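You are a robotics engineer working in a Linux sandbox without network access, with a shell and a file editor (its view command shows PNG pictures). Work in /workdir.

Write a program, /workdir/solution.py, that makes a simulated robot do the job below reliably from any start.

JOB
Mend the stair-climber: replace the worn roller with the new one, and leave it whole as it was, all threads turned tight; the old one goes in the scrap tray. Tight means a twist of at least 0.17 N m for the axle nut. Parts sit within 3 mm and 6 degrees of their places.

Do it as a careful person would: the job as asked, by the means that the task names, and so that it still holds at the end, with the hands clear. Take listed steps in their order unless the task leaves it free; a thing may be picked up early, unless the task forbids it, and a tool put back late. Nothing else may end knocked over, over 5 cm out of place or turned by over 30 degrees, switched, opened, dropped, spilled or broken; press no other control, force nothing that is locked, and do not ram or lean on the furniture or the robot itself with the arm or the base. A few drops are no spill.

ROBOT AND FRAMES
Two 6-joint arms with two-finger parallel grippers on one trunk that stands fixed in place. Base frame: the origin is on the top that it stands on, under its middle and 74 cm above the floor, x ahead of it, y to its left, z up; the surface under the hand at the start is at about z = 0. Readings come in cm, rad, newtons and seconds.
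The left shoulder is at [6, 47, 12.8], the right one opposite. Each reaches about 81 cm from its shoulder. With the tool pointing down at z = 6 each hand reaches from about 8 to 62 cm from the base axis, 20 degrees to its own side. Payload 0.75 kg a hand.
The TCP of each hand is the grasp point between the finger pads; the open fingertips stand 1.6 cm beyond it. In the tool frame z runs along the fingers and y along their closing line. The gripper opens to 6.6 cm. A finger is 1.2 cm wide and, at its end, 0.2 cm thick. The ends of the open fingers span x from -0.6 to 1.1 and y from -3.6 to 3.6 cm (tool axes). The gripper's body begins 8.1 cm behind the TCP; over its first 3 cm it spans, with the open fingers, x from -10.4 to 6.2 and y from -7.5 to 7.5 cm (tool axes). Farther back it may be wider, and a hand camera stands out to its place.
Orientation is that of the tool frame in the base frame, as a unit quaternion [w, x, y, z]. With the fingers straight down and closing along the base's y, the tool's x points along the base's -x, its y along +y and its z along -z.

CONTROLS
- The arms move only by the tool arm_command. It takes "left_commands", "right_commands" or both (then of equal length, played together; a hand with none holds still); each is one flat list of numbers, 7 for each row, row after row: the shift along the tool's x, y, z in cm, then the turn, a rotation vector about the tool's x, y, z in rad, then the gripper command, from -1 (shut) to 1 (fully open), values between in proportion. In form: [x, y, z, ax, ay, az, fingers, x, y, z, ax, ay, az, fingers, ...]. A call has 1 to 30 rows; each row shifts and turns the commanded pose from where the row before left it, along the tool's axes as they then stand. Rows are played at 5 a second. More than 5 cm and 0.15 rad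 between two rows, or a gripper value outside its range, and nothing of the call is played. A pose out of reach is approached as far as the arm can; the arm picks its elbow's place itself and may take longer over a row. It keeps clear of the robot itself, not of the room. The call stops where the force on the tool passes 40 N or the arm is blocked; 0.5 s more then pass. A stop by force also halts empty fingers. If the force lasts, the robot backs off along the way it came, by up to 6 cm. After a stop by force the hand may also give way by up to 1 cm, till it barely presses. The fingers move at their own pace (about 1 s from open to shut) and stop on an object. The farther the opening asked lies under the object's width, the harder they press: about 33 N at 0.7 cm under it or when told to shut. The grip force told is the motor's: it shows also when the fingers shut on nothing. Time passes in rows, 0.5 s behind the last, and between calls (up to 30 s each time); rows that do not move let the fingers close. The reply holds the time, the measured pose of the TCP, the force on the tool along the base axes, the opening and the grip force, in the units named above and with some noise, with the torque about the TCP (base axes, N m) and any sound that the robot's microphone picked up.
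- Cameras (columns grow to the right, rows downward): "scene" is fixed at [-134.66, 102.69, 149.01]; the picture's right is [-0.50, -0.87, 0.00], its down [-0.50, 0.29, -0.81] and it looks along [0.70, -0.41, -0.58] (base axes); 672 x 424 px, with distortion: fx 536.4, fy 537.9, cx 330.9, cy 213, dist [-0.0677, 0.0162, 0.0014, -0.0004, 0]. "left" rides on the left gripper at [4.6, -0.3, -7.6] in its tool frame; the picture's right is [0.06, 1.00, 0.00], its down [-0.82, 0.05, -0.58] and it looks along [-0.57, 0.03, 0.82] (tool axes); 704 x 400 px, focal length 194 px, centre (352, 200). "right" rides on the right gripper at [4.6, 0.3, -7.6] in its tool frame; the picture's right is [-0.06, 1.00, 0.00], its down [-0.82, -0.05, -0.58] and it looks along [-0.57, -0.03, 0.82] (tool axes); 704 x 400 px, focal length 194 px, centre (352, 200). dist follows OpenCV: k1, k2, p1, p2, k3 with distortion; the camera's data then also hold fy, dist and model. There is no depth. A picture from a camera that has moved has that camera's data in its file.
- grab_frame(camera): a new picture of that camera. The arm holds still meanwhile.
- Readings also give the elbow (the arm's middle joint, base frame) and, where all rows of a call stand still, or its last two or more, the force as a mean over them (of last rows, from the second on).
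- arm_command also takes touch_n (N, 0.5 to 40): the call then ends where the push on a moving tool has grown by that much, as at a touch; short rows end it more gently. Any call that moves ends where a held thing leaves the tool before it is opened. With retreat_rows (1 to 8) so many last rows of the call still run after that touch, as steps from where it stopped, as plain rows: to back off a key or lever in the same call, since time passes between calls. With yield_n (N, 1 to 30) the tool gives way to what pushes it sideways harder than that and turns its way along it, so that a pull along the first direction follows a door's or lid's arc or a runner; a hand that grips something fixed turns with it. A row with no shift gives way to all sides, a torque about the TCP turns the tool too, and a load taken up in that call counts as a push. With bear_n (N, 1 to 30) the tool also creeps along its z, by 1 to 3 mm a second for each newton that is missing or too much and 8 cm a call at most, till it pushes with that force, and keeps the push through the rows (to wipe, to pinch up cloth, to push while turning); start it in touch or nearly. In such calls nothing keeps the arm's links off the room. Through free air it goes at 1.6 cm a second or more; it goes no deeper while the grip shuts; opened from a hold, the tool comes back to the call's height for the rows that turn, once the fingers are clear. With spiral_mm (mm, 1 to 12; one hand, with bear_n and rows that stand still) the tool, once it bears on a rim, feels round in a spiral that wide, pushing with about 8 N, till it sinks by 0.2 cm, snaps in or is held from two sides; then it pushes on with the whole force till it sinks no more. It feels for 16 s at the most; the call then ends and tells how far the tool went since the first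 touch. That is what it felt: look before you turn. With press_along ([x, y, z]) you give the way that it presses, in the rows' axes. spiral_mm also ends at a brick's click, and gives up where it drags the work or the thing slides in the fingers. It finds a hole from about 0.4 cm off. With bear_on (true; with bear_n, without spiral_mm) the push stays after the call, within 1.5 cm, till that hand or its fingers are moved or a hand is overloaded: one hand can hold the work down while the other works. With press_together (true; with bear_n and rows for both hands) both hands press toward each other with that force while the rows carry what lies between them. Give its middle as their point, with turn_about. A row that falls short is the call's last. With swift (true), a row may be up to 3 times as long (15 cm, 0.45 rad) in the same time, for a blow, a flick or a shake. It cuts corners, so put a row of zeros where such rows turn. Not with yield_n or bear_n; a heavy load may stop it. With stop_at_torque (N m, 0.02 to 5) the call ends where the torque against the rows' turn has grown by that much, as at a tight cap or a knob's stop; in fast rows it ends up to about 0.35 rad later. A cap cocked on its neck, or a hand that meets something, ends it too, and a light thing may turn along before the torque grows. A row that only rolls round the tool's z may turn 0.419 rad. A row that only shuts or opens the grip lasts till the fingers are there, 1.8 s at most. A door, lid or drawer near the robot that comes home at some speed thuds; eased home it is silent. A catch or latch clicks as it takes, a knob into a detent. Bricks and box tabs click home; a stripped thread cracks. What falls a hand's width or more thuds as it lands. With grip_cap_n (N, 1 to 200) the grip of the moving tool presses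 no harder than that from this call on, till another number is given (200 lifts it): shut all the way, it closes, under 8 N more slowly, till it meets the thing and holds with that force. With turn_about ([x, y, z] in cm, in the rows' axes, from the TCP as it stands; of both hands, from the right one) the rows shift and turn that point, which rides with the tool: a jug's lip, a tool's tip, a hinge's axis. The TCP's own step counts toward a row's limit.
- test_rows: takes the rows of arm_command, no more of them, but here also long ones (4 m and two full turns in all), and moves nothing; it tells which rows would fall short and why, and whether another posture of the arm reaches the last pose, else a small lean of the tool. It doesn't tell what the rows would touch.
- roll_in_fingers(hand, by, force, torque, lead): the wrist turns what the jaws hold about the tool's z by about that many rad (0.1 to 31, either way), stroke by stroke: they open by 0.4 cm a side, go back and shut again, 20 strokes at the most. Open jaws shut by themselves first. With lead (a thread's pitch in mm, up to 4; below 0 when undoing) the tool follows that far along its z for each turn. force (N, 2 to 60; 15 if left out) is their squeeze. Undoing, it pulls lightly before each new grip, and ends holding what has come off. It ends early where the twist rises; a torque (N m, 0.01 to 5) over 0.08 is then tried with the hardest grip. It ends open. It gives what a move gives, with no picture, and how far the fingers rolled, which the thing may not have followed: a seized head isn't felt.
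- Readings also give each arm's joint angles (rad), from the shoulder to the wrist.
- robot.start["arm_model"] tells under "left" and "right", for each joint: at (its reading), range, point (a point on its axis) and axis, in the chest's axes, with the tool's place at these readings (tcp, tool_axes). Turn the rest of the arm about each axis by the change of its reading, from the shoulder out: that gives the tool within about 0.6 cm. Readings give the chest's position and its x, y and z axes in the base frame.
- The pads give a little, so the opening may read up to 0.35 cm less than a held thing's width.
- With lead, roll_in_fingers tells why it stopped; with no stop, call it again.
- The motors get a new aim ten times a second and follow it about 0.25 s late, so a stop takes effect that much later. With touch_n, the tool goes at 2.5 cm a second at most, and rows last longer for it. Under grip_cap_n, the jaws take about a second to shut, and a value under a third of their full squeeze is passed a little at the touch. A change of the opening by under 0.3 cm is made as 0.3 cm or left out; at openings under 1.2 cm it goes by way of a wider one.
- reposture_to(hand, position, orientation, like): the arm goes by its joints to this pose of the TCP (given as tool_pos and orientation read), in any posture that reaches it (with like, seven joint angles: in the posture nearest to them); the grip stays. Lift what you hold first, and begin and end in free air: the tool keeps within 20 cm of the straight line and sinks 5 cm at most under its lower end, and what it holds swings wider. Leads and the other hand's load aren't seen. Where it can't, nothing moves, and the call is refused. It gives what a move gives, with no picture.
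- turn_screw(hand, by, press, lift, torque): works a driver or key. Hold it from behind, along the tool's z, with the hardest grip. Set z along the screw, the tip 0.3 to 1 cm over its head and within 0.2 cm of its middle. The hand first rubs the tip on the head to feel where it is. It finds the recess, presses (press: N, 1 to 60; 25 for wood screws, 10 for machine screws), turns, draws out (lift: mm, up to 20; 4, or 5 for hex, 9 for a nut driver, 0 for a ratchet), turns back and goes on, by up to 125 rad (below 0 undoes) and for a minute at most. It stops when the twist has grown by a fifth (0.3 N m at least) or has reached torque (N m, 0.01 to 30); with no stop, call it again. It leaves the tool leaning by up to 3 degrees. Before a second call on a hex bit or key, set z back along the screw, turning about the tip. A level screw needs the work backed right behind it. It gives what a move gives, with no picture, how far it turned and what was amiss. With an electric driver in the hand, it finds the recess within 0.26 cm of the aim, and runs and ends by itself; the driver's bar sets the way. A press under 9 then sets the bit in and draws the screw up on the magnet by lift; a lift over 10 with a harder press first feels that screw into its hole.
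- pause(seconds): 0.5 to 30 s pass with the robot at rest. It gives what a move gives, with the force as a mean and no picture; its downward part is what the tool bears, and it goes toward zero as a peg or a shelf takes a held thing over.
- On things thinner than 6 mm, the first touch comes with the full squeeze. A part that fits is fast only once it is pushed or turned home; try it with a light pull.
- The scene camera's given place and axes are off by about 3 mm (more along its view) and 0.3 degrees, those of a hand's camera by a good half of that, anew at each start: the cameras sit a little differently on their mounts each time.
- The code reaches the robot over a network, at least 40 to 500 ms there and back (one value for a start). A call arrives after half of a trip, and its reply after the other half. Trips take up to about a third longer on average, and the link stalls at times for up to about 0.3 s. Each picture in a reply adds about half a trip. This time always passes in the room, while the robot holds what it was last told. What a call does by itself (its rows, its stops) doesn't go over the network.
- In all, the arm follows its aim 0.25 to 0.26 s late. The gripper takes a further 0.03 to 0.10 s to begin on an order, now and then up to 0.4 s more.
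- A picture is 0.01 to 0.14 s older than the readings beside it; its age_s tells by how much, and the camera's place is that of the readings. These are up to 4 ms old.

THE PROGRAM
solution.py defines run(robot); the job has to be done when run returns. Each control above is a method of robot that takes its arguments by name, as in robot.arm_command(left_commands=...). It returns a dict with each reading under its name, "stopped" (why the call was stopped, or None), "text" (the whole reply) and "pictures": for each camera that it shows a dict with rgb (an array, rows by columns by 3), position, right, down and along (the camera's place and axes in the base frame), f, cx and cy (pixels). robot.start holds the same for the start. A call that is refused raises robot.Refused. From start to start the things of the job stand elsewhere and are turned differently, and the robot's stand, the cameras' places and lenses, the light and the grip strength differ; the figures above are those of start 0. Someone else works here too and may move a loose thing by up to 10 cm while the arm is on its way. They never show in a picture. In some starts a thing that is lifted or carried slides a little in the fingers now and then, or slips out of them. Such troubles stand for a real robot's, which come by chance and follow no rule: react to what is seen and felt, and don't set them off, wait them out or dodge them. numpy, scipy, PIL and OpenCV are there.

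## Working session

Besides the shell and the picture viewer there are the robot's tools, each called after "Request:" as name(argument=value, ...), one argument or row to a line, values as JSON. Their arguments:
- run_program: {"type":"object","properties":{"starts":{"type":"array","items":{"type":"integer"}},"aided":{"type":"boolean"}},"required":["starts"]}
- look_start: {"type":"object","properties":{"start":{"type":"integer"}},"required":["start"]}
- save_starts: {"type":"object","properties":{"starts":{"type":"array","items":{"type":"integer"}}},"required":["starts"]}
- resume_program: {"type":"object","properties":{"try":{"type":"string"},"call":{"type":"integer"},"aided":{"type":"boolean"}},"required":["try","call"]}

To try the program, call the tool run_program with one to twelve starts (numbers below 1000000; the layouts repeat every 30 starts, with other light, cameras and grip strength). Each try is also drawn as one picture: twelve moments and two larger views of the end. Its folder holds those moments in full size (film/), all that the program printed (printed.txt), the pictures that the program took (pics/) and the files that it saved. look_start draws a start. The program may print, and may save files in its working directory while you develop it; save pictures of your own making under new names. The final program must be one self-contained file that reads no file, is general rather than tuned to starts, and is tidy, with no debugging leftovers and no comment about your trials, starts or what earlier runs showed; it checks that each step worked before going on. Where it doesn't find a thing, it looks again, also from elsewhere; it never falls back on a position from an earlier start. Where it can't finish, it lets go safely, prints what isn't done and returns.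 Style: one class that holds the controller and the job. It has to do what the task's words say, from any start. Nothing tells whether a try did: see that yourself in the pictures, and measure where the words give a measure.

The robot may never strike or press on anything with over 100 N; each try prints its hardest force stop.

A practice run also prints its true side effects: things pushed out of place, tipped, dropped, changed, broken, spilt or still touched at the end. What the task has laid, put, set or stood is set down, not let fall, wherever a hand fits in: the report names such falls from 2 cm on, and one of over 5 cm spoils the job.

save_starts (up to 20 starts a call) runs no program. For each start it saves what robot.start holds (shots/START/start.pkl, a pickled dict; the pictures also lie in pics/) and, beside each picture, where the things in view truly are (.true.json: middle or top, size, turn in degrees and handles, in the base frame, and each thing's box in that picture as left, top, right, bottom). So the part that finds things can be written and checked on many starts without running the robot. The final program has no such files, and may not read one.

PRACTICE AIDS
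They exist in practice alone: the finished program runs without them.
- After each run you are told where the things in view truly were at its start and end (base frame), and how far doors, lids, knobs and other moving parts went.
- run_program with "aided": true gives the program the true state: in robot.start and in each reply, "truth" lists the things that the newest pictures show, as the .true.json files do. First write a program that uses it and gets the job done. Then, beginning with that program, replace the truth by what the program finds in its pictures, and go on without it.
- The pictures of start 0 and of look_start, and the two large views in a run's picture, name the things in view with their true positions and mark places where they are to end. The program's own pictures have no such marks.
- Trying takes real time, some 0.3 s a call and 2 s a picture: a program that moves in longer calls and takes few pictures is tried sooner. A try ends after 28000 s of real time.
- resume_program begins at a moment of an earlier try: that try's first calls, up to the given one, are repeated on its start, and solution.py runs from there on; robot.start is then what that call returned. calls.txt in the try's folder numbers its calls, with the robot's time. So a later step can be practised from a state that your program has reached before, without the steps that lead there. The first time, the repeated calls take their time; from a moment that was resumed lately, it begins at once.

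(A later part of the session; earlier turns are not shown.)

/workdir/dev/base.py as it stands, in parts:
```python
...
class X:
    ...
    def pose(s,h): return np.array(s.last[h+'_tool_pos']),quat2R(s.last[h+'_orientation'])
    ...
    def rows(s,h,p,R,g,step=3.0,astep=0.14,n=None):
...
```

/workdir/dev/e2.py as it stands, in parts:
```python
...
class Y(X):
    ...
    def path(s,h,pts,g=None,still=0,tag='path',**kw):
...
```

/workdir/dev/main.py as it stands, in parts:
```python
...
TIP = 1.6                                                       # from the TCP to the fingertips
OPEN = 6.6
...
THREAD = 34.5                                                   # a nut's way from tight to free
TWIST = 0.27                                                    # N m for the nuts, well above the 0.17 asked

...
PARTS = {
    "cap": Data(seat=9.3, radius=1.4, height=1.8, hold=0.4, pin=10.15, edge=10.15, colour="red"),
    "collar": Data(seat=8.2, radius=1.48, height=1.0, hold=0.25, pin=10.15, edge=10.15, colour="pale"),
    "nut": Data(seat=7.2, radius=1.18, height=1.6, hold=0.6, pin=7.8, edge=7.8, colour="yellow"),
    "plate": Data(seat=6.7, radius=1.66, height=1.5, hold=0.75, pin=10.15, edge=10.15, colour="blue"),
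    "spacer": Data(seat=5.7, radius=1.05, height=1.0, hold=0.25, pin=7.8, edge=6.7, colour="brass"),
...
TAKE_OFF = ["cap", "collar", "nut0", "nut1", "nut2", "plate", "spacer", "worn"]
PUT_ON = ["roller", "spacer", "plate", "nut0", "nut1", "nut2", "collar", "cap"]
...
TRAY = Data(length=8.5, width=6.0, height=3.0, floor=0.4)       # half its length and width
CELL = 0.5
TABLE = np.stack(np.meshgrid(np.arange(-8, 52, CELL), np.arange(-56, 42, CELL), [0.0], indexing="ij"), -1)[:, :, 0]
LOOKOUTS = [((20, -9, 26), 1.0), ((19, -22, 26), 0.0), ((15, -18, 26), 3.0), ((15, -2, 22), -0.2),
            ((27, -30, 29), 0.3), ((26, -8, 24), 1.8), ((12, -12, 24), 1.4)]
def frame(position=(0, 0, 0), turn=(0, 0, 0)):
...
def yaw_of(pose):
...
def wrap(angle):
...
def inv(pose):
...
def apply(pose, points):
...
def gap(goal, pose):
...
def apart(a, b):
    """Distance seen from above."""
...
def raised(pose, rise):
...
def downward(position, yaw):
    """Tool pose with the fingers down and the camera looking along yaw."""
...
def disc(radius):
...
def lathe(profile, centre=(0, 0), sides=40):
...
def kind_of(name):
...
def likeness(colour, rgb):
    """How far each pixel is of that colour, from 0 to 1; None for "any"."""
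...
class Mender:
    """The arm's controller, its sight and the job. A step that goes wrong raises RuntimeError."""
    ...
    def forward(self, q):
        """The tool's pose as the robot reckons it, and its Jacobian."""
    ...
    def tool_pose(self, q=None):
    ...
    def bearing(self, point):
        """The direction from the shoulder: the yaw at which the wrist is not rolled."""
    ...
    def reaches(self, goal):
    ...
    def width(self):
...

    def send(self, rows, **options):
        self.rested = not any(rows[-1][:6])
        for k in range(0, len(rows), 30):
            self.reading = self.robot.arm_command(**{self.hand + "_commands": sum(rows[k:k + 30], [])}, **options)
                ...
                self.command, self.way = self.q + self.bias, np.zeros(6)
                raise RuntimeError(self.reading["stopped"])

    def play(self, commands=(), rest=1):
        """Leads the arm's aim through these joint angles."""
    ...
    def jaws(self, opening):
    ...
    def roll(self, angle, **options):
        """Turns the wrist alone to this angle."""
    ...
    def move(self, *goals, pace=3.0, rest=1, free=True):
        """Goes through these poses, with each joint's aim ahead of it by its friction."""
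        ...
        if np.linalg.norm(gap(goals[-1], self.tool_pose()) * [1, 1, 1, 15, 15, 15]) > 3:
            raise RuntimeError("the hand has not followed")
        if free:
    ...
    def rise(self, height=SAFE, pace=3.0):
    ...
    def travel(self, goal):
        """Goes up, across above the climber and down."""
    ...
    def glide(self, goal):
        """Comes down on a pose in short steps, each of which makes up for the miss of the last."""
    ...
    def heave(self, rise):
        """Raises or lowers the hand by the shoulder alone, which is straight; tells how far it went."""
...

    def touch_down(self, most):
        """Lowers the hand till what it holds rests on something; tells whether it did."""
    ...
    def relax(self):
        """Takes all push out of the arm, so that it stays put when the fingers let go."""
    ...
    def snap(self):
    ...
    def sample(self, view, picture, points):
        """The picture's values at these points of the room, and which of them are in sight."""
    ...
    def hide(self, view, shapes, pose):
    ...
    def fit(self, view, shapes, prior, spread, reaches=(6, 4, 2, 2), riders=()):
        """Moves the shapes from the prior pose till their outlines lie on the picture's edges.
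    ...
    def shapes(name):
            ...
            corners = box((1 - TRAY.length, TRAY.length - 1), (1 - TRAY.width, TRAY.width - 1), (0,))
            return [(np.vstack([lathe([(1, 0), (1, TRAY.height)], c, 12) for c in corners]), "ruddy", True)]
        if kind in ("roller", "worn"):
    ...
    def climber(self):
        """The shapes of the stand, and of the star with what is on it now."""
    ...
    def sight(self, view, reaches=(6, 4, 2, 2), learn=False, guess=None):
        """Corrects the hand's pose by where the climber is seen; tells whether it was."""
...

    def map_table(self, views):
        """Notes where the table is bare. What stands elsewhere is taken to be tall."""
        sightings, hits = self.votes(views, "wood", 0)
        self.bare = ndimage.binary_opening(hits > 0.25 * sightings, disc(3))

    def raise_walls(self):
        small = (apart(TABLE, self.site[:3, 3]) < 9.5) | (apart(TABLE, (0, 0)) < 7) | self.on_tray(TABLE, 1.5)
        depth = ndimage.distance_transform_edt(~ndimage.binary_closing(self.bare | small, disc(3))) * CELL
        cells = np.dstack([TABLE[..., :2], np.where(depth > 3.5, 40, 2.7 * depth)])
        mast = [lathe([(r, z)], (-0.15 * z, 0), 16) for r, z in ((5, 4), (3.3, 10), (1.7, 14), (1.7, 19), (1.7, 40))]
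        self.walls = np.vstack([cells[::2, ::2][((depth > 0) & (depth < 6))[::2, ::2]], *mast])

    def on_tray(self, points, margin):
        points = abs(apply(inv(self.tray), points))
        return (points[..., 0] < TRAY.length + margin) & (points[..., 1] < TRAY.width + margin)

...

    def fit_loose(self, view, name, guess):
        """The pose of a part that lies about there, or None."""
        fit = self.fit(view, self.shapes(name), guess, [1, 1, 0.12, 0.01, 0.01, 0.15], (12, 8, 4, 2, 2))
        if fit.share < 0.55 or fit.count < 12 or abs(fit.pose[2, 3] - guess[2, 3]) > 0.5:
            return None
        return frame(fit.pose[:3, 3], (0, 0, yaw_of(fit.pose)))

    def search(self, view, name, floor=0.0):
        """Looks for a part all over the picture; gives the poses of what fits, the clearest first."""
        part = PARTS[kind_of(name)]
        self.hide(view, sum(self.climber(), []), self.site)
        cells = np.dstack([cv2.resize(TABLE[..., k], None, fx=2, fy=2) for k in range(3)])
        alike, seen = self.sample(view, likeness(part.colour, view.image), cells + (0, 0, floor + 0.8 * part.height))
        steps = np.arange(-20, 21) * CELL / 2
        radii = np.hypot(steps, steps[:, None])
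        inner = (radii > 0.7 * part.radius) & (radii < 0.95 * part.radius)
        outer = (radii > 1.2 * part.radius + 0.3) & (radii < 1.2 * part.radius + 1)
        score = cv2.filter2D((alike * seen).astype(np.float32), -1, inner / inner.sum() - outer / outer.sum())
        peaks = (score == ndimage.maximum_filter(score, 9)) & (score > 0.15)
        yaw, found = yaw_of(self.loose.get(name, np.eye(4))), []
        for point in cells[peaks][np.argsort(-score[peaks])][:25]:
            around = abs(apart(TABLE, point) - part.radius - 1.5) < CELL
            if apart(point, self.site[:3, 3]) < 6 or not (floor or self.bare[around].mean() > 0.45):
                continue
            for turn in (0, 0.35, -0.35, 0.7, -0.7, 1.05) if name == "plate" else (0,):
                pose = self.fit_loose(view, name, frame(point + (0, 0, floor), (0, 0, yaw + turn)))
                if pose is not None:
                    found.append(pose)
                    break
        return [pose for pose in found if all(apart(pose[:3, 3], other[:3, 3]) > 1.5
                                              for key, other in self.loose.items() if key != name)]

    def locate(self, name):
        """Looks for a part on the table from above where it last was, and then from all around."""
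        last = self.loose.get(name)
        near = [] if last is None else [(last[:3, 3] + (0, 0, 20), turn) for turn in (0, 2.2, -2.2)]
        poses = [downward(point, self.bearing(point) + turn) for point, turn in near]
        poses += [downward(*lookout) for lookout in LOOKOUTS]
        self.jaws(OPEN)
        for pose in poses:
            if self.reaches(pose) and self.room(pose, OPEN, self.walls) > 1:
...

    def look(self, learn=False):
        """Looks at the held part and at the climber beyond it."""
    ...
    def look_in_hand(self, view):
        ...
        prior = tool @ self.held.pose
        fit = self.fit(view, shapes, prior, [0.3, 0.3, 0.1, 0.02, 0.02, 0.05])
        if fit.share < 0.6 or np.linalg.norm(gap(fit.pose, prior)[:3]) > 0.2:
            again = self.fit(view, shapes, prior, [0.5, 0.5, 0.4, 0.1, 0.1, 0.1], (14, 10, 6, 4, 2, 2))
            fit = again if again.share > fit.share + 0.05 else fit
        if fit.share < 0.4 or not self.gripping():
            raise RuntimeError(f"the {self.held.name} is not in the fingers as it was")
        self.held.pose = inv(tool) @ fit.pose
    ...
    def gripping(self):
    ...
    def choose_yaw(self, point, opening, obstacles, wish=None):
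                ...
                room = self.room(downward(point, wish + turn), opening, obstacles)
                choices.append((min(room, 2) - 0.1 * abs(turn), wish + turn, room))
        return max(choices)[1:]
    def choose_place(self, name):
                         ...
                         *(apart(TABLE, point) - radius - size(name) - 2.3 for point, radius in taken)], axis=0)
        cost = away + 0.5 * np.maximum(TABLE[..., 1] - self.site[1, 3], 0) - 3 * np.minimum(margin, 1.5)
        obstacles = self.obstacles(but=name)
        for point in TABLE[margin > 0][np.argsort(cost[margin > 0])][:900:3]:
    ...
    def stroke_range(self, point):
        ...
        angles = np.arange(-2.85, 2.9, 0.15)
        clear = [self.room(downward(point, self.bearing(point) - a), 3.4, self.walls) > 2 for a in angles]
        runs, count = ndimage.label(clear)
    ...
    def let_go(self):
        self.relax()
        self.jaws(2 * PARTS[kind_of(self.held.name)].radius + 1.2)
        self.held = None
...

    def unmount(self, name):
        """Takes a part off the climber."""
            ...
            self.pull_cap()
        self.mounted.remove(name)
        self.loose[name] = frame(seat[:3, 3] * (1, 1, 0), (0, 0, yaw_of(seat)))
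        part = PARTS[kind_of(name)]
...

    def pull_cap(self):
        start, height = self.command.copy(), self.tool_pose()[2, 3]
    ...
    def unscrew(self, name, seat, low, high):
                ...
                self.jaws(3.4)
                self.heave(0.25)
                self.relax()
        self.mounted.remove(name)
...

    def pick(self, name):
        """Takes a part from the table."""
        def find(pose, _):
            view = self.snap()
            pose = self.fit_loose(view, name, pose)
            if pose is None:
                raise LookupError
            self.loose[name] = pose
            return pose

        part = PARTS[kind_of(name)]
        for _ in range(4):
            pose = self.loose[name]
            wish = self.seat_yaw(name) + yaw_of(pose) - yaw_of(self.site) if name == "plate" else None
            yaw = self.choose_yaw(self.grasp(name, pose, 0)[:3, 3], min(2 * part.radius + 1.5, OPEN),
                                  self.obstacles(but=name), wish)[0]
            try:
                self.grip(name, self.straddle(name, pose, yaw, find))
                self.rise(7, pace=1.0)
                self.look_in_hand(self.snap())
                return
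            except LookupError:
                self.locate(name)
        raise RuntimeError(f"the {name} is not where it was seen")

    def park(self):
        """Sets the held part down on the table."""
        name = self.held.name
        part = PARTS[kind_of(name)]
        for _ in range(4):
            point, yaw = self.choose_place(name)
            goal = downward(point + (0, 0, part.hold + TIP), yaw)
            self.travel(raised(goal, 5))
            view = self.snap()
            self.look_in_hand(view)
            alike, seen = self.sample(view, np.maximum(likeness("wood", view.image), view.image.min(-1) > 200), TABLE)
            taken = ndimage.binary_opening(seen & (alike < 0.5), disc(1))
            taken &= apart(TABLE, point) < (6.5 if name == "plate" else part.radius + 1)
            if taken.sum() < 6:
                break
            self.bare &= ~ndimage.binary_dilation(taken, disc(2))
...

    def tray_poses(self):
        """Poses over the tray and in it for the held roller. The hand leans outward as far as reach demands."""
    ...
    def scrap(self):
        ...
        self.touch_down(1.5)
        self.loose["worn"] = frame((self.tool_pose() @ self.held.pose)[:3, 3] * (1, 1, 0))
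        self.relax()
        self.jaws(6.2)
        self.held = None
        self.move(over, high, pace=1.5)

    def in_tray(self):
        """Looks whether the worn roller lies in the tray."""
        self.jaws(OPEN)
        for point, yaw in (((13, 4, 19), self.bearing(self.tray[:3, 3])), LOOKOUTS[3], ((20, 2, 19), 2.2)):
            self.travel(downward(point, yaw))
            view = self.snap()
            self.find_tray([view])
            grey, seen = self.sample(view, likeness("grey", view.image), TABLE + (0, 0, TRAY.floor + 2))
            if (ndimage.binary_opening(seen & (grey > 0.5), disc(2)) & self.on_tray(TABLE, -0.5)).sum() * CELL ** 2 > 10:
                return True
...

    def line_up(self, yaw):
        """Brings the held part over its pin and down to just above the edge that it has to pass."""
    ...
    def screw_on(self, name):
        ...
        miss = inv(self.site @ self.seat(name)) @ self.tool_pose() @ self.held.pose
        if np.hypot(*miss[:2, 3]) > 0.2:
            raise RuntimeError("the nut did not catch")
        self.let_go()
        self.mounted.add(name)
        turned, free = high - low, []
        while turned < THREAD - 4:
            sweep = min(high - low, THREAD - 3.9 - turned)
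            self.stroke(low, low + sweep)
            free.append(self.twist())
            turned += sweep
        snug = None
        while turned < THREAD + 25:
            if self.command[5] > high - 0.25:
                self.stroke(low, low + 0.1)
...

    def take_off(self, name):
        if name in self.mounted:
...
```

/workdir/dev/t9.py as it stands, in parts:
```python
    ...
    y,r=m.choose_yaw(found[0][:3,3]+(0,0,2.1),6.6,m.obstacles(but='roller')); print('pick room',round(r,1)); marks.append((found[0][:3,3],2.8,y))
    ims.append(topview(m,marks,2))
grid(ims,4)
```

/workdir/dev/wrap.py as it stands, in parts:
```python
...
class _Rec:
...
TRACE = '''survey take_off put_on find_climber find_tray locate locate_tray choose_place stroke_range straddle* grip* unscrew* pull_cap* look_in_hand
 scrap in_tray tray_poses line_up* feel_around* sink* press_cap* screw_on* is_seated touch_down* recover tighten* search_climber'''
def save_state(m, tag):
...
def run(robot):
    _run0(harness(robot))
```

```bash
cd /workdir && python - <<'E'
s=open('dev/main.py').read()
def rep(a,b,n=1):
    global s
    assert s.count(a)>=1,a
    assert n==0 or s.count(a)==n,(a,s.count(a))
    s=s.replace(a,b)
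rep('lathe([(1, 0), (1, TRAY.height)], c, 12)','lathe([(0.7, 0), (1, TRAY.height - 0.2)], c, 12)')
open('dev/main.py','w').write(s)
E
cat > dev/t11.py <<'E'
import sys,glob; sys.path.insert(0,'/workdir/dev')
from off import *
def cands(m,view,name):
    part = PARTS[kind_of(name)]
    cells = np.dstack([cv2.resize(TABLE[..., k], None, fx=2, fy=2) for k in range(3)])
    alike, seen = m.sample(view, likeness(part.colour, view.image), cells + (0, 0, 0.8 * part.height))
    steps = np.arange(-20, 21) * CELL / 2
    radii = np.hypot(steps, steps[:, None])
    inner = (radii > 0.7 * part.radius) & (radii < 0.95 * part.radius)
    outer = (radii > 1.2 * part.radius + 0.3) & (radii < 1.2 * part.radius + 1)
    score = cv2.filter2D((alike * seen).astype(np.float32), -1, inner / inner.sum() - outer / outer.sum())
    peaks = (score == ndimage.maximum_filter(score, 9)) & (score > 0.15)
    out=[]
    for sc,point in sorted(zip(score[peaks],map(tuple,cells[peaks])),reverse=True)[:25]:
        point=np.array(point); around = abs(apart(TABLE, point) - part.radius - 1.5) < CELL
        b=(m.bare|m.on_tray(TABLE,1))[around].mean()
        if b<0.45: continue
        best=None
        for turn in np.arange(6)*0.35 if name=='plate' else (0,):
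            g=frame(point+(0,0,0.4*m.on_tray(point,0)),(0,0,turn))
            f=m.fit(view, m.shapes(name), g, [1, 1, 0.12, 0.01, 0.01, 0.15], (12, 8, 4, 2, 2))
            if best is None or f.count>best.count: best=f
        out.append((sc,b,best.share,best.count,best.pose[:3,3]))
    return out
if __name__=='__main__':
  for s,ns in ((0,(372,374,379,386,388,390)),(1,(375,377,379,389)),(9,(506,508,520,522,529,531,533)),(16,(360,362,374,376,378,380,382,384,386))):
    st=state(f'018_start{s}','take_offspacer'); T={k:v[:3,3] for k,v in st.loose.items()}; T['worn']={0:(99,99,0),1:(13.2,12.9,0),9:(21.1,24.9,0),16:(16.3,17.3,0)}[s]
    R={}
    for n in ns:
        try: m,v,d=load(f'018_start{s}',n)
        except FileNotFoundError: continue
        m.hide(v,sum(m.climber(),[]),m.site)
        for name in ('cap','collar','nut0','plate','spacer','roller','worn'):
            tp=[p for k,p in T.items() if kind_of(k)==kind_of(name)]
            C=cands(m,v,name)
            for sc,b,sh,c,p in C:
                ok=min(apart(p,q) for q in tp)<1.5
                if ok or (sh>0.5 and c>=10): R.setdefault(name,[]).append((ok,f'{sc:.2f}/{b:.1f}/{sh:.2f}/{c}'+('' if ok else f'@{p[0]:.0f},{p[1]:.0f}')))
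    for name,r in R.items(): print(s,name,'T:',' '.join([t for ok,t in r if ok][:9]),'| F:',' '.join([t for ok,t in r if not ok][:7]),sum(not ok for ok,t in r))
E
python dev/t11.py
```

```text
0 nut0 T: 1.00/1.0/0.95/37 0.97/1.0/0.93/25 0.93/1.0/0.94/34 0.78/1.0/0.85/39 0.97/1.0/0.54/14 0.92/1.0/0.64/16 0.99/1.0/0.97/28 0.96/1.0/0.89/32 0.99/1.0/0.90/26 | F: 0.50/1.0/0.58/11@27,-17 0.70/1.0/0.62/16@27,-18 2
0 spacer T: 0.86/1.0/0.92/34 0.77/1.0/0.97/31 0.63/1.0/0.87/20 0.51/1.0/0.56/14 0.74/1.0/1.00/35 0.54/1.0/0.84/27 | F: 0.79/1.0/0.57/16@26,-1 0.98/1.0/0.61/17@10,-28 0.63/1.0/0.52/12@2,-22 3
0 cap T: 0.98/1.0/1.00/33 0.99/1.0/1.00/41 0.99/1.0/1.00/33 0.92/1.0/1.00/23 | F:  0
0 collar T: 0.60/1.0/0.67/12 1.00/1.0/0.73/33 1.00/1.0/0.83/34 1.00/1.0/0.87/26 0.33/1.0/1.00/10 | F: 0.45/0.7/0.52/12@14,-18 0.45/0.6/0.53/10@31,-2 0.44/0.6/0.52/14@17,-16 1.00/1.0/0.54/15@3,-14 0.33/0.6/0.52/11@17,-16 5
0 roller T: 0.48/1.0/0.76/97 0.59/1.0/0.89/114 0.92/1.0/0.96/66 | F:  0
0 worn T:  | F: 0.56/0.6/0.82/23@16,-17 0.33/0.7/0.82/18@31,-21 0.48/0.5/0.57/36@34,-14 0.41/0.7/0.61/17@0,-3 4
0 plate T: 0.55/1.0/0.93/108 0.55/1.0/0.90/118 | F:  0
1 nut0 T: 1.00/1.0/0.85/33 0.97/1.0/0.88/28 0.90/1.0/0.89/24 0.90/1.0/0.79/30 0.99/1.0/0.95/37 0.53/1.0/1.00/13 | F: 0.48/1.0/0.52/12@39,-21 0.54/1.0/0.56/19@34,-22 2
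1 worn T: 0.98/1.0/0.95/56 1.00/1.0/0.92/82 1.00/1.0/1.00/52 | F: 0.33/0.6/0.54/45@43,0 0.58/0.9/0.63/26@43,3 0.71/1.0/0.59/23@43,3 0.54/0.8/0.58/21@42,11 0.46/0.6/0.55/18@43,23 5
1 cap T: 0.74/1.0/1.00/10 0.98/1.0/1.00/25 | F:  0
1 collar T: 0.94/1.0/0.77/17 1.00/1.0/0.73/32 | F: 0.41/1.0/0.53/17@12,14 0.40/0.7/0.55/12@-3,-4 0.41/0.8/0.52/13@41,5 3
1 plate T: 0.55/1.0/0.91/157 0.59/1.0/0.91/155 | F:  0
1 spacer T: 0.91/1.0/0.86/18 0.95/1.0/0.91/29 | F:  0
9 nut0 T: 0.88/1.0/0.73/41 0.52/1.0/1.00/38 0.87/1.0/0.87/20 0.61/1.0/0.83/19 0.27/1.0/0.92/33 0.98/1.0/0.91/32 0.39/1.0/1.00/9 0.36/1.0/1.00/9 0.34/1.0/0.83/25 | F: 0.70/1.0/0.72/18@33,-12 0.70/1.0/0.72/18@33,-12 0.42/1.0/0.56/15@26,-18 0.61/1.0/0.61/17@33,-13 0.60/1.0/0.68/17@33,-12 0.17/1.0/0.64/16@33,-12 0.44/0.7/0.52/11@22,-12 8
9 roller T: 0.62/1.0/0.96/93 0.59/1.0/1.00/46 0.69/1.0/0.94/51 0.70/1.0/0.92/49 | F:  0
9 worn T: 0.94/1.0/0.98/43 0.97/1.0/1.00/79 0.77/1.0/0.97/30 0.94/1.0/0.95/73 0.71/1.0/0.97/29 0.95/1.0/0.96/72 0.94/1.0/0.99/73 | F: 0.66/0.7/0.51/40@46,-0 0.30/0.8/0.60/12@48,8 0.62/0.7/0.58/22@47,-0 0.58/0.7/0.51/20@48,8 0.51/0.9/0.54/20@48,-0 0.28/1.0/0.61/11@21,-24 0.22/0.8/0.52/15@45,1 15
9 cap T: 0.96/1.0/1.00/29 0.99/1.0/1.00/27 0.95/1.0/1.00/30 1.00/1.0/0.97/34 0.94/1.0/1.00/31 0.97/1.0/1.00/25 | F:  0
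9 collar T: 0.87/1.0/0.70/19 0.88/1.0/0.74/25 1.00/1.0/0.75/21 0.97/1.0/0.76/26 0.98/1.0/0.71/20 | F: 0.76/1.0/0.60/12@34,-4 0.45/0.7/0.58/11@46,2 0.31/0.5/0.52/12@51,7 0.45/1.0/0.54/13@22,26 0.33/1.0/0.62/15@23,26 0.31/1.0/0.61/14@21,26 0.33/1.0/0.53/27@21,-29 8
9 plate T: 0.53/1.0/0.93/50 0.31/1.0/0.49/25 0.57/1.0/0.91/110 0.46/1.0/0.32/38 0.56/1.0/0.93/114 0.61/1.0/0.92/121 | F:  0
9 spacer T: 0.84/1.0/1.00/35 0.87/1.0/0.92/23 0.84/1.0/1.00/35 0.89/1.0/0.92/24 0.55/1.0/0.90/18 | F: 0.75/1.0/0.71/15@39,-9 0.40/0.7/0.74/14@49,-22 0.35/0.5/0.63/12@50,-17 0.19/0.7/0.63/12@50,-22 0.39/0.7/0.60/15@48,-15 0.38/0.7/0.52/15@49,-21 0.75/1.0/0.52/11@39,-10 10
16 nut0 T: 0.98/1.0/1.00/49 0.99/1.0/0.65/17 0.98/1.0/0.68/17 0.58/1.0/0.43/15 1.00/1.0/0.90/27 0.99/1.0/0.62/16 0.93/1.0/0.86/30 0.99/1.0/0.69/18 0.59/1.0/0.77/10 | F: 0.38/0.6/0.56/10@17,-16 0.58/1.0/0.56/14@5,-16 0.37/1.0/0.58/11@23,-32 3
16 worn T: 0.96/1.0/0.87/45 0.99/1.0/0.92/76 0.88/1.0/0.79/68 0.94/1.0/0.74/45 0.99/1.0/0.94/81 0.98/1.0/0.74/51 0.88/1.0/0.82/32 0.89/1.0/0.82/31 | F: 0.51/0.5/0.51/21@35,4 0.43/0.7/0.68/17@-0,-2 0.24/0.6/0.92/11@2,2 3
16 plate T: 0.60/1.0/0.80/111 0.58/1.0/0.86/128 0.57/1.0/0.89/109 0.58/1.0/0.81/113 | F:  0
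16 spacer T: 0.32/1.0/1.00/6 0.89/1.0/0.97/35 0.93/1.0/0.78/18 0.46/1.0/0.78/7 0.90/1.0/0.76/19 0.97/1.0/1.00/40 | F: 0.70/1.0/0.52/11@29,-14 1
16 cap T: 0.94/1.0/1.00/34 0.77/1.0/1.00/23 0.91/1.0/1.00/33 0.86/1.0/1.00/25 0.90/1.0/0.97/35 | F:  0
16 roller T: 0.56/1.0/0.89/73 0.37/1.0/0.63/31 0.50/1.0/0.79/76 | F:  0
16 collar T: 1.00/1.0/0.86/24 1.00/1.0/0.86/24 1.00/1.0/0.86/24 1.00/1.0/0.54/27 1.00/1.0/0.54/27 1.00/1.0/0.54/27 0.72/1.0/0.73/35 | F: 0.52/1.0/0.64/14@24,-32 1
```

```bash
cd /workdir && grep -rhoi "stopped[^']*" runs/*/log.txt runs/*/printed.txt 2>/dev/null | sed 's/[0-9.]\+/N/g' | sort | uniq -c | sort -rn | head; grep -rh "heard" runs/018*/log.txt | sed 's/.*heard/heard/' | sort | uniq -c
```

```text
      5 stopped in row N (right hand): the held thing left the tool; the commanded pose is now the measured one
      5 stopped in row N (right hand): the force on the tool passed its limit at N N (the readings are from after the stop); the commanded pose is now the measured one [
      5 stopped in row N (right hand): the force on the tool passed its limit at N N (the readings are from after the stop); the commanded pose is now the measured one
      3 stopped in row N (right hand): the arm was blocked; the commanded pose is now the measured one [
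      3 stopped in row N (right hand): the arm was blocked; the commanded pose is now the measured one
      3 stopped in row N (right hand): the arm was blocked (hand on something outside); the commanded pose is now the measured one [
      3 stopped in row N (right hand): the arm was blocked (hand on something outside); the commanded pose is now the measured one
      1 stopped: the grip shut on nothing
      1 stopped"])
      1 stopped in row N (right hand): the held thing left the tool; the commanded pose is now the measured one [
      4 heard: pop']
```

```bash
cd /workdir && python - <<'E'
import pickle,glob
for s in (0,1,9,16):
    last=None
    for f in sorted(glob.glob(f'runs/018_start{s}/v/*.pkl')):
        d=pickle.load(open(f,'rb'))
        for t in d['truth'] or []:
            if 'leaflet' in t['name']:
                c=(t['centre'],t['yaw'],t['tilt'])
                if c!=last: print(s,f[-8:-4],c,t['size']); last=c
E
awk -F'[][]' '$2>=36 && $2<=54' runs/018_start1/raw.txt | cut -c1-170
```

```text
0 0003 ([40.4, -21.1, 13.3], -85.0, 0) [42.0, 19.3, 26.5]
0 0382 ([45.1, -20.2, 13.3], -92.0, 0) [42.0, 19.3, 26.5]
1 0003 ([48.9, 3.5, 13.3], -82.0, 0) [42.0, 19.3, 26.5]
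1 0343 ([49.2, 3.5, 13.3], -82.0, 0) [42.0, 19.3, 26.5]
9 0003 ([53.2, -1.3, 13.3], -95.0, 0) [42.0, 19.3, 26.5]
9 0525 ([59.2, 0.8, 13.3], -83.0, 0) [42.0, 19.3, 26.5]
16 0003 ([42.0, 2.1, 13.3], -89.0, 0) [42.0, 19.3, 26.5]
[36]    fit look_in_hand 0.96 54 d [ 0.1 -0.1  0.2] [-0.1 -0.1 -0.1]
[36]    fit sight 0.89 303 d [-0.3  0.5 -0.6] [ 0.3 -0.1  0.1]
[37] 54.2 move<rise<travel tip [-0.03 -0.05 12.9 ] ax [-0.8 -1.3] j6 -0.02 lag [ -4 -31 -11   9   4  -4] F [-0.4, 0.4, -6.8] Tz 0.0 w 2.72 PART [-0.8 -1.6 31.9] [0.8 1.1]
[38] 57.4 move<travel<park tip [12.5  -5.21  5.4 ] ax [ 0.  -0.2] j6 -1.07 lag [-2  7  9  2 -5 -6] F [1.6, 2.6, 3.7] Tz -0.05 w 2.72
[39]    fit look_in_hand 0.89 50 d [ 0.  0. -0.] [ 0.1 -0.1 -0. ]
[40] 59.8 move<glide<park tip [12.41 -5.26  1.77] ax [ 0.2 -0. ] j6 -1.07 lag [ 0 13  0  5  1 -1] F [1.8, 1.0, 4.8] Tz 0.01 w 2.72
[41] 60.9 glide<park<take_off tip [12.22 -5.2   1.11] ax [-0.5 -0.3] j6 -1.06 lag [ 1 12 -5  2 -3 -3] F [-4.3, -4.2, 2.3] Tz 0.01 w 2.72
[42] 61.9 glide<park<take_off tip [12.37 -5.02  0.83] ax [-0.1 -0. ] j6 -1.06 lag [ 0 10 -5  0 -1 -5] F [-3.5, -3.7, 1.9] Tz -0.09 w 2.72
[43] 63.3 heave<touch_down<park tip [12.36 -5.02  0.52] ax [-0.2 -0.2] j6 -1.06 lag [ 0 11 -5  2  2 -4] F [-3.5, -3.2, 2.6] Tz -0.02 w 2.72
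[44] 64.7 heave<touch_down<park tip [12.36 -5.02  0.46] ax [-0.2 -0.2] j6 -1.06 lag [ 0 16 -5  2  2 -4] F [-4.1, -5.5, 7.4] Tz -0.01 w 2.72
[45] 66.2 heave<touch_down<park tip [12.37 -5.    0.47] ax [-0.3 -0.3] j6 -1.06 lag [ 0 19 -2  1  0 -4] F [-7.5, -7.7, 8.5] Tz 0.0 w 2.72
[46] 67.1 relax<let_go<park tip [12.29 -5.03  0.49] ax [-0.4 -0.5] j6 -1.06 lag [-2 -5 -2  6 -2 -8] F [-4.7, -5.5, -0.7] Tz 0.01 w 2.72
[47] 68.3 jaws<let_go<park tip [12.32 -5.    0.49] ax [-0.4 -0.5] j6 -1.06 lag [-2 -6 -1  6 -2 -8] F [-1.8, -2.6, 0.0] Tz -0.05 w 4.0
[48] 70.0 move<rise<park tip [12.15 -5.13  3.7 ] ax [-1.3 -1.1] j6 -1.06 lag [ -1 -35  -7   4  -1  -9] F [-1.0, -0.2, -6.8] Tz 0.0 w 4.0
[49] 70.8 snap<snap<park tip [12.17 -5.11  3.75] ax [-1.2 -1.1] j6 -1.06 lag [ -1 -34  -6   4  -1  -9] F [-0.4, 0.3, -6.7] Tz -0.01 w 4.0
[50]    fit fit_loose 0.93 56 d [-0.8  0.2 -0.6] [-0.   0.1 -1.2]
[51] 72.2 jaws<straddle<unmount tip [12.27 -5.02  4.  ] ax [-0.8 -0.7] j6 -1.06 lag [ -1 -29  -6   4   3  -9] F [5.3, 5.8, -2.8] Tz 0.02 w 4.48
[52] 73.8 move<rise<travel tip [12.15 -5.14 12.85] ax [-1.4 -1.3] j6 -1.07 lag [ -1 -28 -16   4   6  -4] F [0.4, -0.9, -5.7] Tz -0.01 w 4.48
[53] 76.7 move<travel<straddle tip [ 0.13  0.22 10.69] ax [ 0.2 -0.4] j6 -0.01 lag [-1  0 14  7 -5 -6] F [0.6, 1.2, 4.6] Tz 0.03 w 4.48
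[54]    fit sight 0.87 333 d [-0.5 -0.7 -0.4] [ 0.4 -0.2  0.1]
```

```bash
cd /workdir && cp dev/main.py dev/main_v3.py && python - <<'E'
s=open('dev/main.py').read()
def rep(a,b,n=1):
    global s
    assert s.count(a)>=1,a
    assert n==0 or s.count(a)==n,(a,s.count(a))
    s=s.replace(a,b)
def cut(start,end,new):
    global s
    i=s.index(start); j=s.index(end,i); s=s[:i]+new+s[j:]
rep('TWIST = 0.27 ','TWIST = 0.29 ')
rep('''    def send(self, rows, **options):
''','''    def send(self, rows, **options):
        """Plays rows. A stop is a trouble unless an option asked for it."""
''')
rep('''                raise RuntimeError(self.reading["stopped"])
''','''                if options:
                    return
                raise RuntimeError(self.reading["stopped"])
''')
rep('''            raise RuntimeError("the hand has not followed")''','''            self.relax()
            raise RuntimeError("the hand has not followed")''')
rep('''    def touch_down(self, most):''','''    def lift(self, rise):
        """Raises the hand a little, pulling with a few newtons at most."""
        goal = self.tool_pose()[2, 3] + rise
        self.heave(rise)
        for _ in range(4):
            left = goal - self.tool_pose()[2, 3]
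            if left < 0.1:
                return
            self.play([self.command + np.eye(6)[1] * left / self.forward(self.q)[1][2, 1]], rest=2)

    def touch_down(self, most):''')
cut('    def map_table','    def on_tray','''    def map_table(self, views):
        sightings, hits = self.votes(views, "wood", 0)
        self.bare = ndimage.binary_opening(hits > 0.25 * sightings, disc(3))

    def raise_walls(self):
        """Takes what is not bare table to rise as steeply as the leaflet, which faces the robot."""
        small = (apart(TABLE, self.site[:3, 3]) < 9.5) | (apart(TABLE, (0, 0)) < 7) | self.on_tray(TABLE, 1.5)
        blocked = ~ndimage.binary_closing(np.pad(self.bare | small, 3), disc(3))[3:-3, 3:-3]
        behind = np.cumsum(blocked & (TABLE[..., 0] > self.site[0, 3] + 8), axis=0)
        depth = np.maximum(ndimage.distance_transform_edt(blocked), ndimage.maximum_filter1d(behind, 11)) * CELL
        cells = np.dstack([TABLE[..., :2], 2.7 * depth])
        mast = [lathe([(r, z)], (-0.15 * z, 0), 16) for r, z in ((5, 4), (3.3, 10), (1.7, 14), (1.7, 19), (1.7, 40))]
        self.walls = np.vstack([cells[::2, ::2][((depth > 0) & (depth < 11))[::2, ::2]], *mast])

''')
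cut('    def fit_loose','    def look(self','''    def fit_loose(self, view, name, guess):
        """Fits a part that lies about there; the share is 0 where it does not lie at that height."""
        fit = self.fit(view, self.shapes(name), guess, [1, 1, 0.12, 0.01, 0.01, 0.15], (12, 8, 4, 2, 2))
        fit.share *= fit.count >= 12 and abs(fit.pose[2, 3] - guess[2, 3]) < 0.5
        fit.pose = frame(fit.pose[:3, 3], (0, 0, yaw_of(fit.pose)))
        return fit

    def search(self, view, name):
        """Looks for a part all over the table and the tray; gives the poses of what fits, the clearest first."""
        part = PARTS[kind_of(name)]
        self.hide(view, sum(self.climber(), []), self.site)
        cells = np.dstack([cv2.resize(TABLE[..., k], None, fx=2, fy=2) for k in range(3)])
        cells[..., 2] = TRAY.floor * self.on_tray(cells, 0)
        alike, seen = self.sample(view, likeness(part.colour, view.image), cells + (0, 0, 0.8 * part.height))
        steps = np.arange(-20, 21) * CELL / 2
        radii = np.hypot(steps, steps[:, None])
        inner = (radii > 0.7 * part.radius) & (radii < 0.95 * part.radius)
        outer = (radii > 1.2 * part.radius + 0.3) & (radii < 1.2 * part.radius + 1)
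        score = cv2.filter2D((alike * seen).astype(np.float32), -1, inner / inner.sum() - outer / outer.sum())
        peaks = (score == ndimage.maximum_filter(score, 9)) & (score > 0.35)
        open_ground = self.bare | self.on_tray(TABLE, 1) | (apart(TABLE, self.site[:3, 3]) < 9)
        others = [pose[:3, 3] for other, pose in self.loose.items() if other != name]
        yaw, found = yaw_of(self.loose.get(name, np.eye(4))), []
        for point, clearness in zip(cells[peaks], score[peaks]):
            around = abs(apart(TABLE, point) - part.radius - 1.5) < CELL
            if open_ground[around].mean() < 0.75 or any(apart(point, other) < 1.5 for other in others):
                continue
            turns = (0, 0.35, -0.35, 0.7, -0.7, 1.05) if name == "plate" else (0,)
            fit = max((self.fit_loose(view, name, frame(point, (0, 0, yaw + turn))) for turn in turns),
                      key=lambda fit: fit.share)
            if fit.share > 0.65:
                found.append((clearness * fit.share, fit.pose))
        return [pose for _, pose in sorted(found, key=lambda hit: -hit[0])]

    def locate(self, name):
        """Looks for a loose part from above where it last was, and then from all around."""
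        last = self.loose.get(name)
        near = [] if last is None else [(last[:3, 3] + (0, 0, 18), turn) for turn in (0, 2.2, -2.2)]
        poses = [downward(point, self.bearing(point) + turn) for point, turn in near]
        poses += [downward(*lookout) for lookout in LOOKOUTS]
        self.jaws(OPEN)
        for pose in poses:
            if self.reaches(pose) and self.room(pose, OPEN, self.walls) > 2:
                self.travel(pose)
                found = self.search(self.snap(), name)
                if found:
                    self.loose[name] = found[0]
                    return
        raise RuntimeError(f"the {name} is not to be seen")

    def on_pin(self, name):
        """Looks whether a part sits on its pin; tells how high over its seat, or None."""
        part = PARTS[kind_of(name)]
        self.mounted.discard(name)
        self.jaws(OPEN)
        self.travel(raised(self.grasp(name, self.site @ self.seat(name), self.seat_yaw(name)), 5))
        view = self.snap()
        self.sight(view)
        seat = self.site @ self.seat(name)
        fit = max((self.fit(view, self.shapes(name), raised(seat, height), [0.08, 0.08, 0.3, 0.08, 0.08, 0.05])
                   for height in np.arange(0, part.pin - part.seat + 0.3, 0.4)), key=lambda fit: fit.share)
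        miss = (inv(seat) @ fit.pose)[:3, 3]
        if fit.share < 0.55 or np.hypot(*miss[:2]) > 0.4:
            return None
        self.mounted.add(name)
        return max(miss[2], 0)

''')
cut('''        fit = self.fit(view, shapes, prior, [0.3, 0.3, 0.1, 0.02, 0.02, 0.05])''','''        if fit.share < 0.4 or not self.gripping''','''        fit = self.fit(view, shapes, prior, [0.3, 0.3, 0.1, 0.02, 0.02, 0.05])
        if fit.share < 0.75 or np.linalg.norm(gap(fit.pose, prior)[:3]) > 0.2:
            again = self.fit(view, shapes, prior, [0.5, 0.3, 0.4, 0.1, 0.1, 0.1], (14, 10, 6, 4, 2, 2))
            between = abs((inv(tool) @ again.pose)[1, 2:]) < (0.06, 0.15)
            fit = again if again.share > fit.share + 0.08 and between.all() else fit
''')
rep('''choices.append((min(room, 2) - 0.1 * abs(turn)''','''choices.append((min(room, 2.5) - 0.1 * abs(turn)''')
rep('''        cost = away + 0.5 * np.maximum(TABLE[..., 1] - self.site[1, 3], 0) - 3 * np.minimum(margin, 1.5)
''','''        cost = (away + 0.5 * np.maximum(TABLE[..., 1] - self.site[1, 3], 0) - 3 * np.minimum(margin, 1.5)
                + np.maximum(TABLE[..., 0] - self.site[0, 3] - 2, 0))
''')
rep('''self.walls) > 2 for a in angles]''','''self.walls) > 1.8 for a in angles]''')
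cut('    def unmount','    def pull_cap','''    def unmount(self, name, height=0.0):
        """Takes a part off the climber, where it sits at this height over its seat."""
        def find(_, learn):
            self.look(learn)
            return raised(self.site @ self.seat(name), height)

        part, seat = PARTS[kind_of(name)], self.site @ self.seat(name)
        if kind_of(name) == "nut":
            height = 0.15
            low, high = self.stroke_range(self.grasp(name, seat, 0)[:3, 3])
            yaw = self.bearing(seat[:3, 3]) - np.clip(0, low, high)
            self.unscrew(name, self.straddle(name, raised(seat, height), yaw, find), low, high)
        else:
            self.grip(name, self.straddle(name, raised(seat, height), self.seat_yaw(name), find))
        if name == "cap":
            self.pull_cap()
        self.mounted.discard(name)
        self.loose[name] = frame(seat[:3, 3] * (1, 1, 0), (0, 0, yaw_of(seat)))
        self.rise(part.pin + part.hold + TIP + 1.5, pace=0.6)
        self.look()

''')
cut('''        self.mounted.remove(name)
        try:''','    def pick(self','''        self.mounted.discard(name)
        for _ in range(6):
            self.stroke(high, low)
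            self.grip(name, raised(seat, 0.45))
            self.lift(0.5)
            self.look()
            if self.height_over_seat() > 0.8:
                return
            self.touch_down(0.8)
            self.let_go()
        raise RuntimeError("the nut does not come off")

''')
rep('''                self.heave(0.25)
''','''                self.lift(0.25)
''')
cut('    def pick(self','    def tray_poses','''    def pick(self, name):
        """Takes a part from the table."""
        def find(pose, _):
            fit = self.fit_loose(self.snap(), name, pose)
            if fit.share < 0.55:
                raise RuntimeError(f"the {name} is not where it was seen")
            self.loose[name] = fit.pose
            return fit.pose

        part, pose = PARTS[kind_of(name)], self.loose[name]
        wish = self.seat_yaw(name) + yaw_of(pose) - yaw_of(self.site) if name == "plate" else None
        yaw, room = self.choose_yaw(self.grasp(name, pose, 0)[:3, 3], min(2 * part.radius + 1.5, OPEN),
                                    self.obstacles(but=name), wish)
        if room < 0.1:
            raise RuntimeError(f"there is no room to take the {name}")
        self.grip(name, self.straddle(name, pose, yaw, find))
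        self.rise(7, pace=1.0)
        self.look_in_hand(self.snap())

    def holding(self, pose, yaw):
        """The tool's pose that holds the part at this pose; a round part is turned to suit the hand's yaw."""
        if yaw is not None:
            pose = frame(pose[:3, 3], (0, 0, yaw_of(downward((0, 0, 0), yaw) @ self.held.pose)))
        return pose @ inv(self.held.pose)

    def park(self):
        """Sets the held part down on the table."""
        name = self.held.name
        part = PARTS[kind_of(name)]
        for _ in range(4):
            point, yaw = self.choose_place(name)
            self.travel(self.holding(frame(point + (0, 0, 5)), yaw))
            view = self.snap()
            self.look_in_hand(view)
            alike, seen = self.sample(view, np.maximum(likeness("wood", view.image), view.image.min(-1) > 200), TABLE)
            taken = ndimage.binary_opening(seen & (alike < 0.5), disc(1))
            taken &= apart(TABLE, point) < (6.5 if name == "plate" else part.radius + 1)
            if taken.sum() < 6:
                break
            self.bare &= ~ndimage.binary_dilation(taken, disc(2))
        self.glide(self.holding(frame(point + (0, 0, 0.45)), yaw))
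        if not self.touch_down(1.8):
            raise RuntimeError("the table was not felt")
        pose = self.tool_pose() @ self.held.pose
        self.loose[name] = frame(pose[:3, 3], (0, 0, yaw_of(pose)))
        self.let_go()
        self.rise(part.height + TIP + 2.5, pace=1.0)
        fit = self.fit_loose(self.snap(), name, self.loose[name])
        if fit.share < 0.55:
            raise RuntimeError(f"the {name} does not stand where it was put")
        self.loose[name] = fit.pose

''')
rep('''        self.loose["worn"] = frame((self.tool_pose() @ self.held.pose)[:3, 3] * (1, 1, 0))
''','''        self.loose["worn"] = frame((*(self.tool_pose() @ self.held.pose)[:2, 3], TRAY.floor))
''')
cut('''        self.move(over, high, pace=1.5)''','    def line_up','''        self.move(over, high, pace=1.5)
        self.jaws(OPEN)
        if not any(self.on_tray(pose[:3, 3], -1.5) for pose in self.search(self.snap(), "worn")):
            raise RuntimeError("the worn roller is not seen in the tray")

    def over_seat(self, height, yaw):
        """The tool's pose that holds the part level at this height over its seat."""
        name = self.held.name
        return self.holding(raised(self.site @ self.seat(name), height), None if name == "plate" else yaw)

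''')
cut('''        if np.hypot(*miss[:2, 3]) > 0.2:''','''        snug = None''','''        if np.hypot(*miss[:2, 3]) > 0.2:
            self.roll(low)
            raise RuntimeError("the nut did not catch")
        self.let_go()
        turned, free = high - low, [0.03]
        while turned < THREAD - 4:
            sweep = min(high - low, THREAD - 3.9 - turned)
            self.stroke(low, low + sweep, stop_at_torque=0.2)
            if self.reading["stopped"]:
                break
            free.append(self.twist())
            turned += sweep
''')
i=s.index('    def take_off(self')
s=s[:i]+'''    def take_off(self, name, again):
        if not self.held:
            height = self.on_pin(name) if again else 0.0
            if height is not None:
                self.unmount(name, height)
            else:
                self.locate(name)
                if self.on_tray(self.loose[name][:3, 3], 0) == (name == "worn"):
                    return
                self.pick(name)
        if name == "worn":
            self.scrap()
        else:
            self.park()

    def put_on(self, name, again):
        if not self.held:
            fastened = name in self.mounted or kind_of(name) not in ("nut", "cap")
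            height = self.on_pin(name) if again else None
            if height is None:
                if again:
                    self.locate(name)
                self.pick(name)
            elif height > 0.28 or not fastened:
                self.unmount(name, height)
            else:
                self.loose.pop(name, None)
                return
        if kind_of(name) == "nut":
            self.screw_on(name)
        else:
            self.slide_on(name)
            self.let_go()
        self.mounted.add(name)
        del self.loose[name]
        self.rise(max(PARTS[kind_of(name)].seat + 5.5, 11), pace=1.0)
        if not self.is_seated(self.look(), name):
            raise RuntimeError(f"the {name} is not in its place")

    def recover(self):
        """Gets the hand clear after a trouble."""
        if self.held and not self.gripping():
            name, self.held = self.held.name, None
            self.loose[name] = frame((*self.tool_pose()[:2, 3], 0), (0, 0, yaw_of(self.loose.get(name, self.site))))
        if not self.held and self.opening == 0:
            self.relax()
            self.jaws(self.width() + 1.2)
        self.rise(pace=1.0)

    def persist(self, step, name):
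        for attempt in range(5):
            try:
                return step(name, attempt > 0)
            except RuntimeError as trouble:
                print(f"{name}: {trouble}")
                if attempt == 4:
                    raise
                self.recover()

    def mend(self):
        self.survey()
        for name in TAKE_OFF:
            self.persist(self.take_off, name)
        for name in PUT_ON:
            self.persist(self.put_on, name)
        self.travel(downward(*LOOKOUTS[0]))


def run(robot):
    Mender(robot).mend()
'''
open('dev/main.py','w').write(s)
w=open('dev/wrap.py').read()
w=w.replace("scrap in_tray","scrap on_pin").replace('''    _run0(harness(robot))''','''    try: _run0(harness(robot))
    except Exception as e:
        say(_tb.format_exc()); print('ENDED', repr(e)[:200])''')
open('dev/wrap.py','w').write(w)
E
python dev/t9.py | sed 's/roller \[.*\]\] \([0-9.]* [0-9.]* \[\[\)/\1/' | cut -c1-200
```

```text
1 tray [ 0.22 -0.02] 1 0.3 0.3 [[-2.8, 2.8], [-2.8, 2.8], [-2.8, 2.8]] lean 10 1.9 0.3 pick room 3.0
2 tray [0.82 0.47] -2 0.3 0.3 [[-2.8, 2.8], [-2.8, 2.8], [-2.8, 2.8]] lean 0 2.1 0.2 pick room 2.6
3 tray [-0.37 -0.2 ] 1 0.3 0.7 [[-2.8, 2.8], [-1.1, 2.8], [-2.8, 2.8]] lean 10 1.8 0.3 pick room 2.6
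5 tray [0.1  0.15] 1 0.3 0.3 [[-2.8, 2.8], [-2.8, 2.8], [-2.8, 2.8]] lean 10 1.6 0.2 pick room 2.8
8 tray [ 6.11 16.16]  0.2 1.5 [[-2.8, 0.3], [-2.8, 2.8], [-2.8, 2.8]] lean 10 2.0 0.3 pick room 2.5
9 tray [0.34 0.13] -1 0.3 0.2 [[-2.8, 2.8], [-2.8, 2.8], [-2.8, 2.8]] lean 40 1.7 1.0 pick room 1.8
11 tray [0.54 0.11] -1 0.2 0.3 [[-2.8, 2.8], [-2.8, 2.8], [-2.8, 2.8]] lean 10 2.3 0.3 pick room 2.5
0 tray [-0.08 -0.08] 0 0.3 3.5 [[-2.8, 2.8], [-2.8, 2.8], [-2.8, 2.8]] lean 20 1.8 0.4 pick room 2.6
10 tray [ 0.37 -0.13] 0 0.2 0.2 [[-2.8, 2.8], [-2.8, 2.8], [-2.8, 2.8]] lean 40 1.7 1.0 pick room 3.5
16 tray [-0.04  0.  ] 0 0.2 3.8 [[-2.8, 2.8], [-2.8, 2.8], [-2.8, 2.8]] lean 20 1.8 0.5 pick room 4.6
28 tray [24.47 13.28]  0.3 3.4 [[-2.8, 2.8], [-2.8, 2.8], [-2.8, 2.8]] lean 10 2.0 0.3 pick room 3.2
```

View /workdir/m.png

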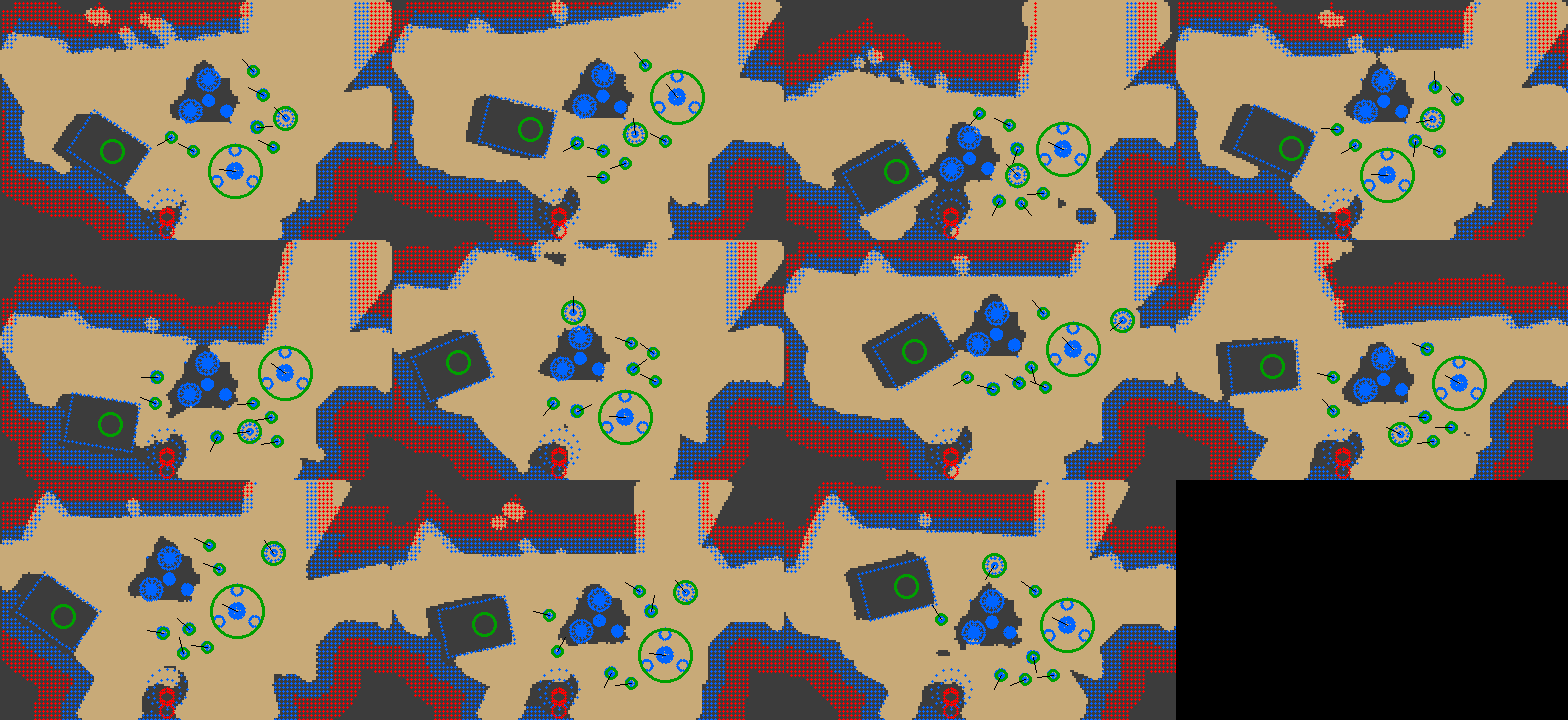

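```bash
cd /workdir && cat >> dev/t9.py <<'E'
E
python - <<'E'
s=open('/workdir/dev/t9.py').read()
s=s.replace("    ims.append(topview","""    F=L[s].get('climber leaflet')
    if F:
        P=frame((*(F['centre'][:2]+off),0),(0,0,np.radians(F['yaw']+90))); x,y=np.meshgrid(np.arange(0,9.7,0.25),np.arange(-21,21.1,1)); W=apply(P,np.c_[x.ravel()-9.65,y.ravel(),x.ravel()*2.75])
        R=[]
        for k in range(3):
            p=(m.site@m.seat(f'nut{k}'))[:3,3]+(0,0,2.3); lo,hi=m.stroke_range(p); R.append(min(m.room(downward(p,m.bearing(p)-a),3.4,W) for a in np.arange(lo,hi+.01,0.15)))
        print('   TRUE room nuts',np.round(R,1),'parks',np.round([m.room(downward(np.array(p)+(0,0,2),y),5,W) for p,r,y in marks if y is not None],1))
    ims.append(topview""")
open('/workdir/dev/t9.py','w').write(s)
E
python dev/t9.py | grep TRUE; cat dev/main.py dev/wrap.py > solution.py; python -m pyflakes solution.py 2>/dev/null | head
```

```text
   TRUE room nuts [ 4.8 10.  10. ] parks [ 9.8 10.  10.  10.   2.2 10.  10.  10. ]
   TRUE room nuts [ 9. 10. 10.] parks [10.  10.  10.  10.   5.8 10.  10.  10. ]
   TRUE room nuts [ 5.7 10.  10. ] parks [10.   7.9 10.   1.5 10.   8.1  1.3 10. ]
   TRUE room nuts [ 2.2 10.  10. ] parks [ 2.  10.  10.  10.   5.7 10.  10.  10. ]
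   TRUE room nuts [ 4.  10.   8.6] parks [10.   6.  10.  10.  10.   2.2  9.7 10. ]
   TRUE room nuts [10. 10. 10.] parks [10.  10.  10.  10.  10.  10.  10.   3.4]
   TRUE room nuts [ 4.3 10.  10. ] parks [10.  10.  10.   2.8 10.  10.  10.  10. ]
   TRUE room nuts [ 3.6 10.  10. ] parks [10.   2.5 10.   7.9 10.  10.  10.  10. ]
   TRUE room nuts [ 5.4 10.  10. ] parks [10.  10.   8.2 10.  10.  10.   2.6  4.6]
   TRUE room nuts [ 6.2 10.  10. ] parks [10.   7.4  4.2 10.   9.7 10.  10.   7.4]
```

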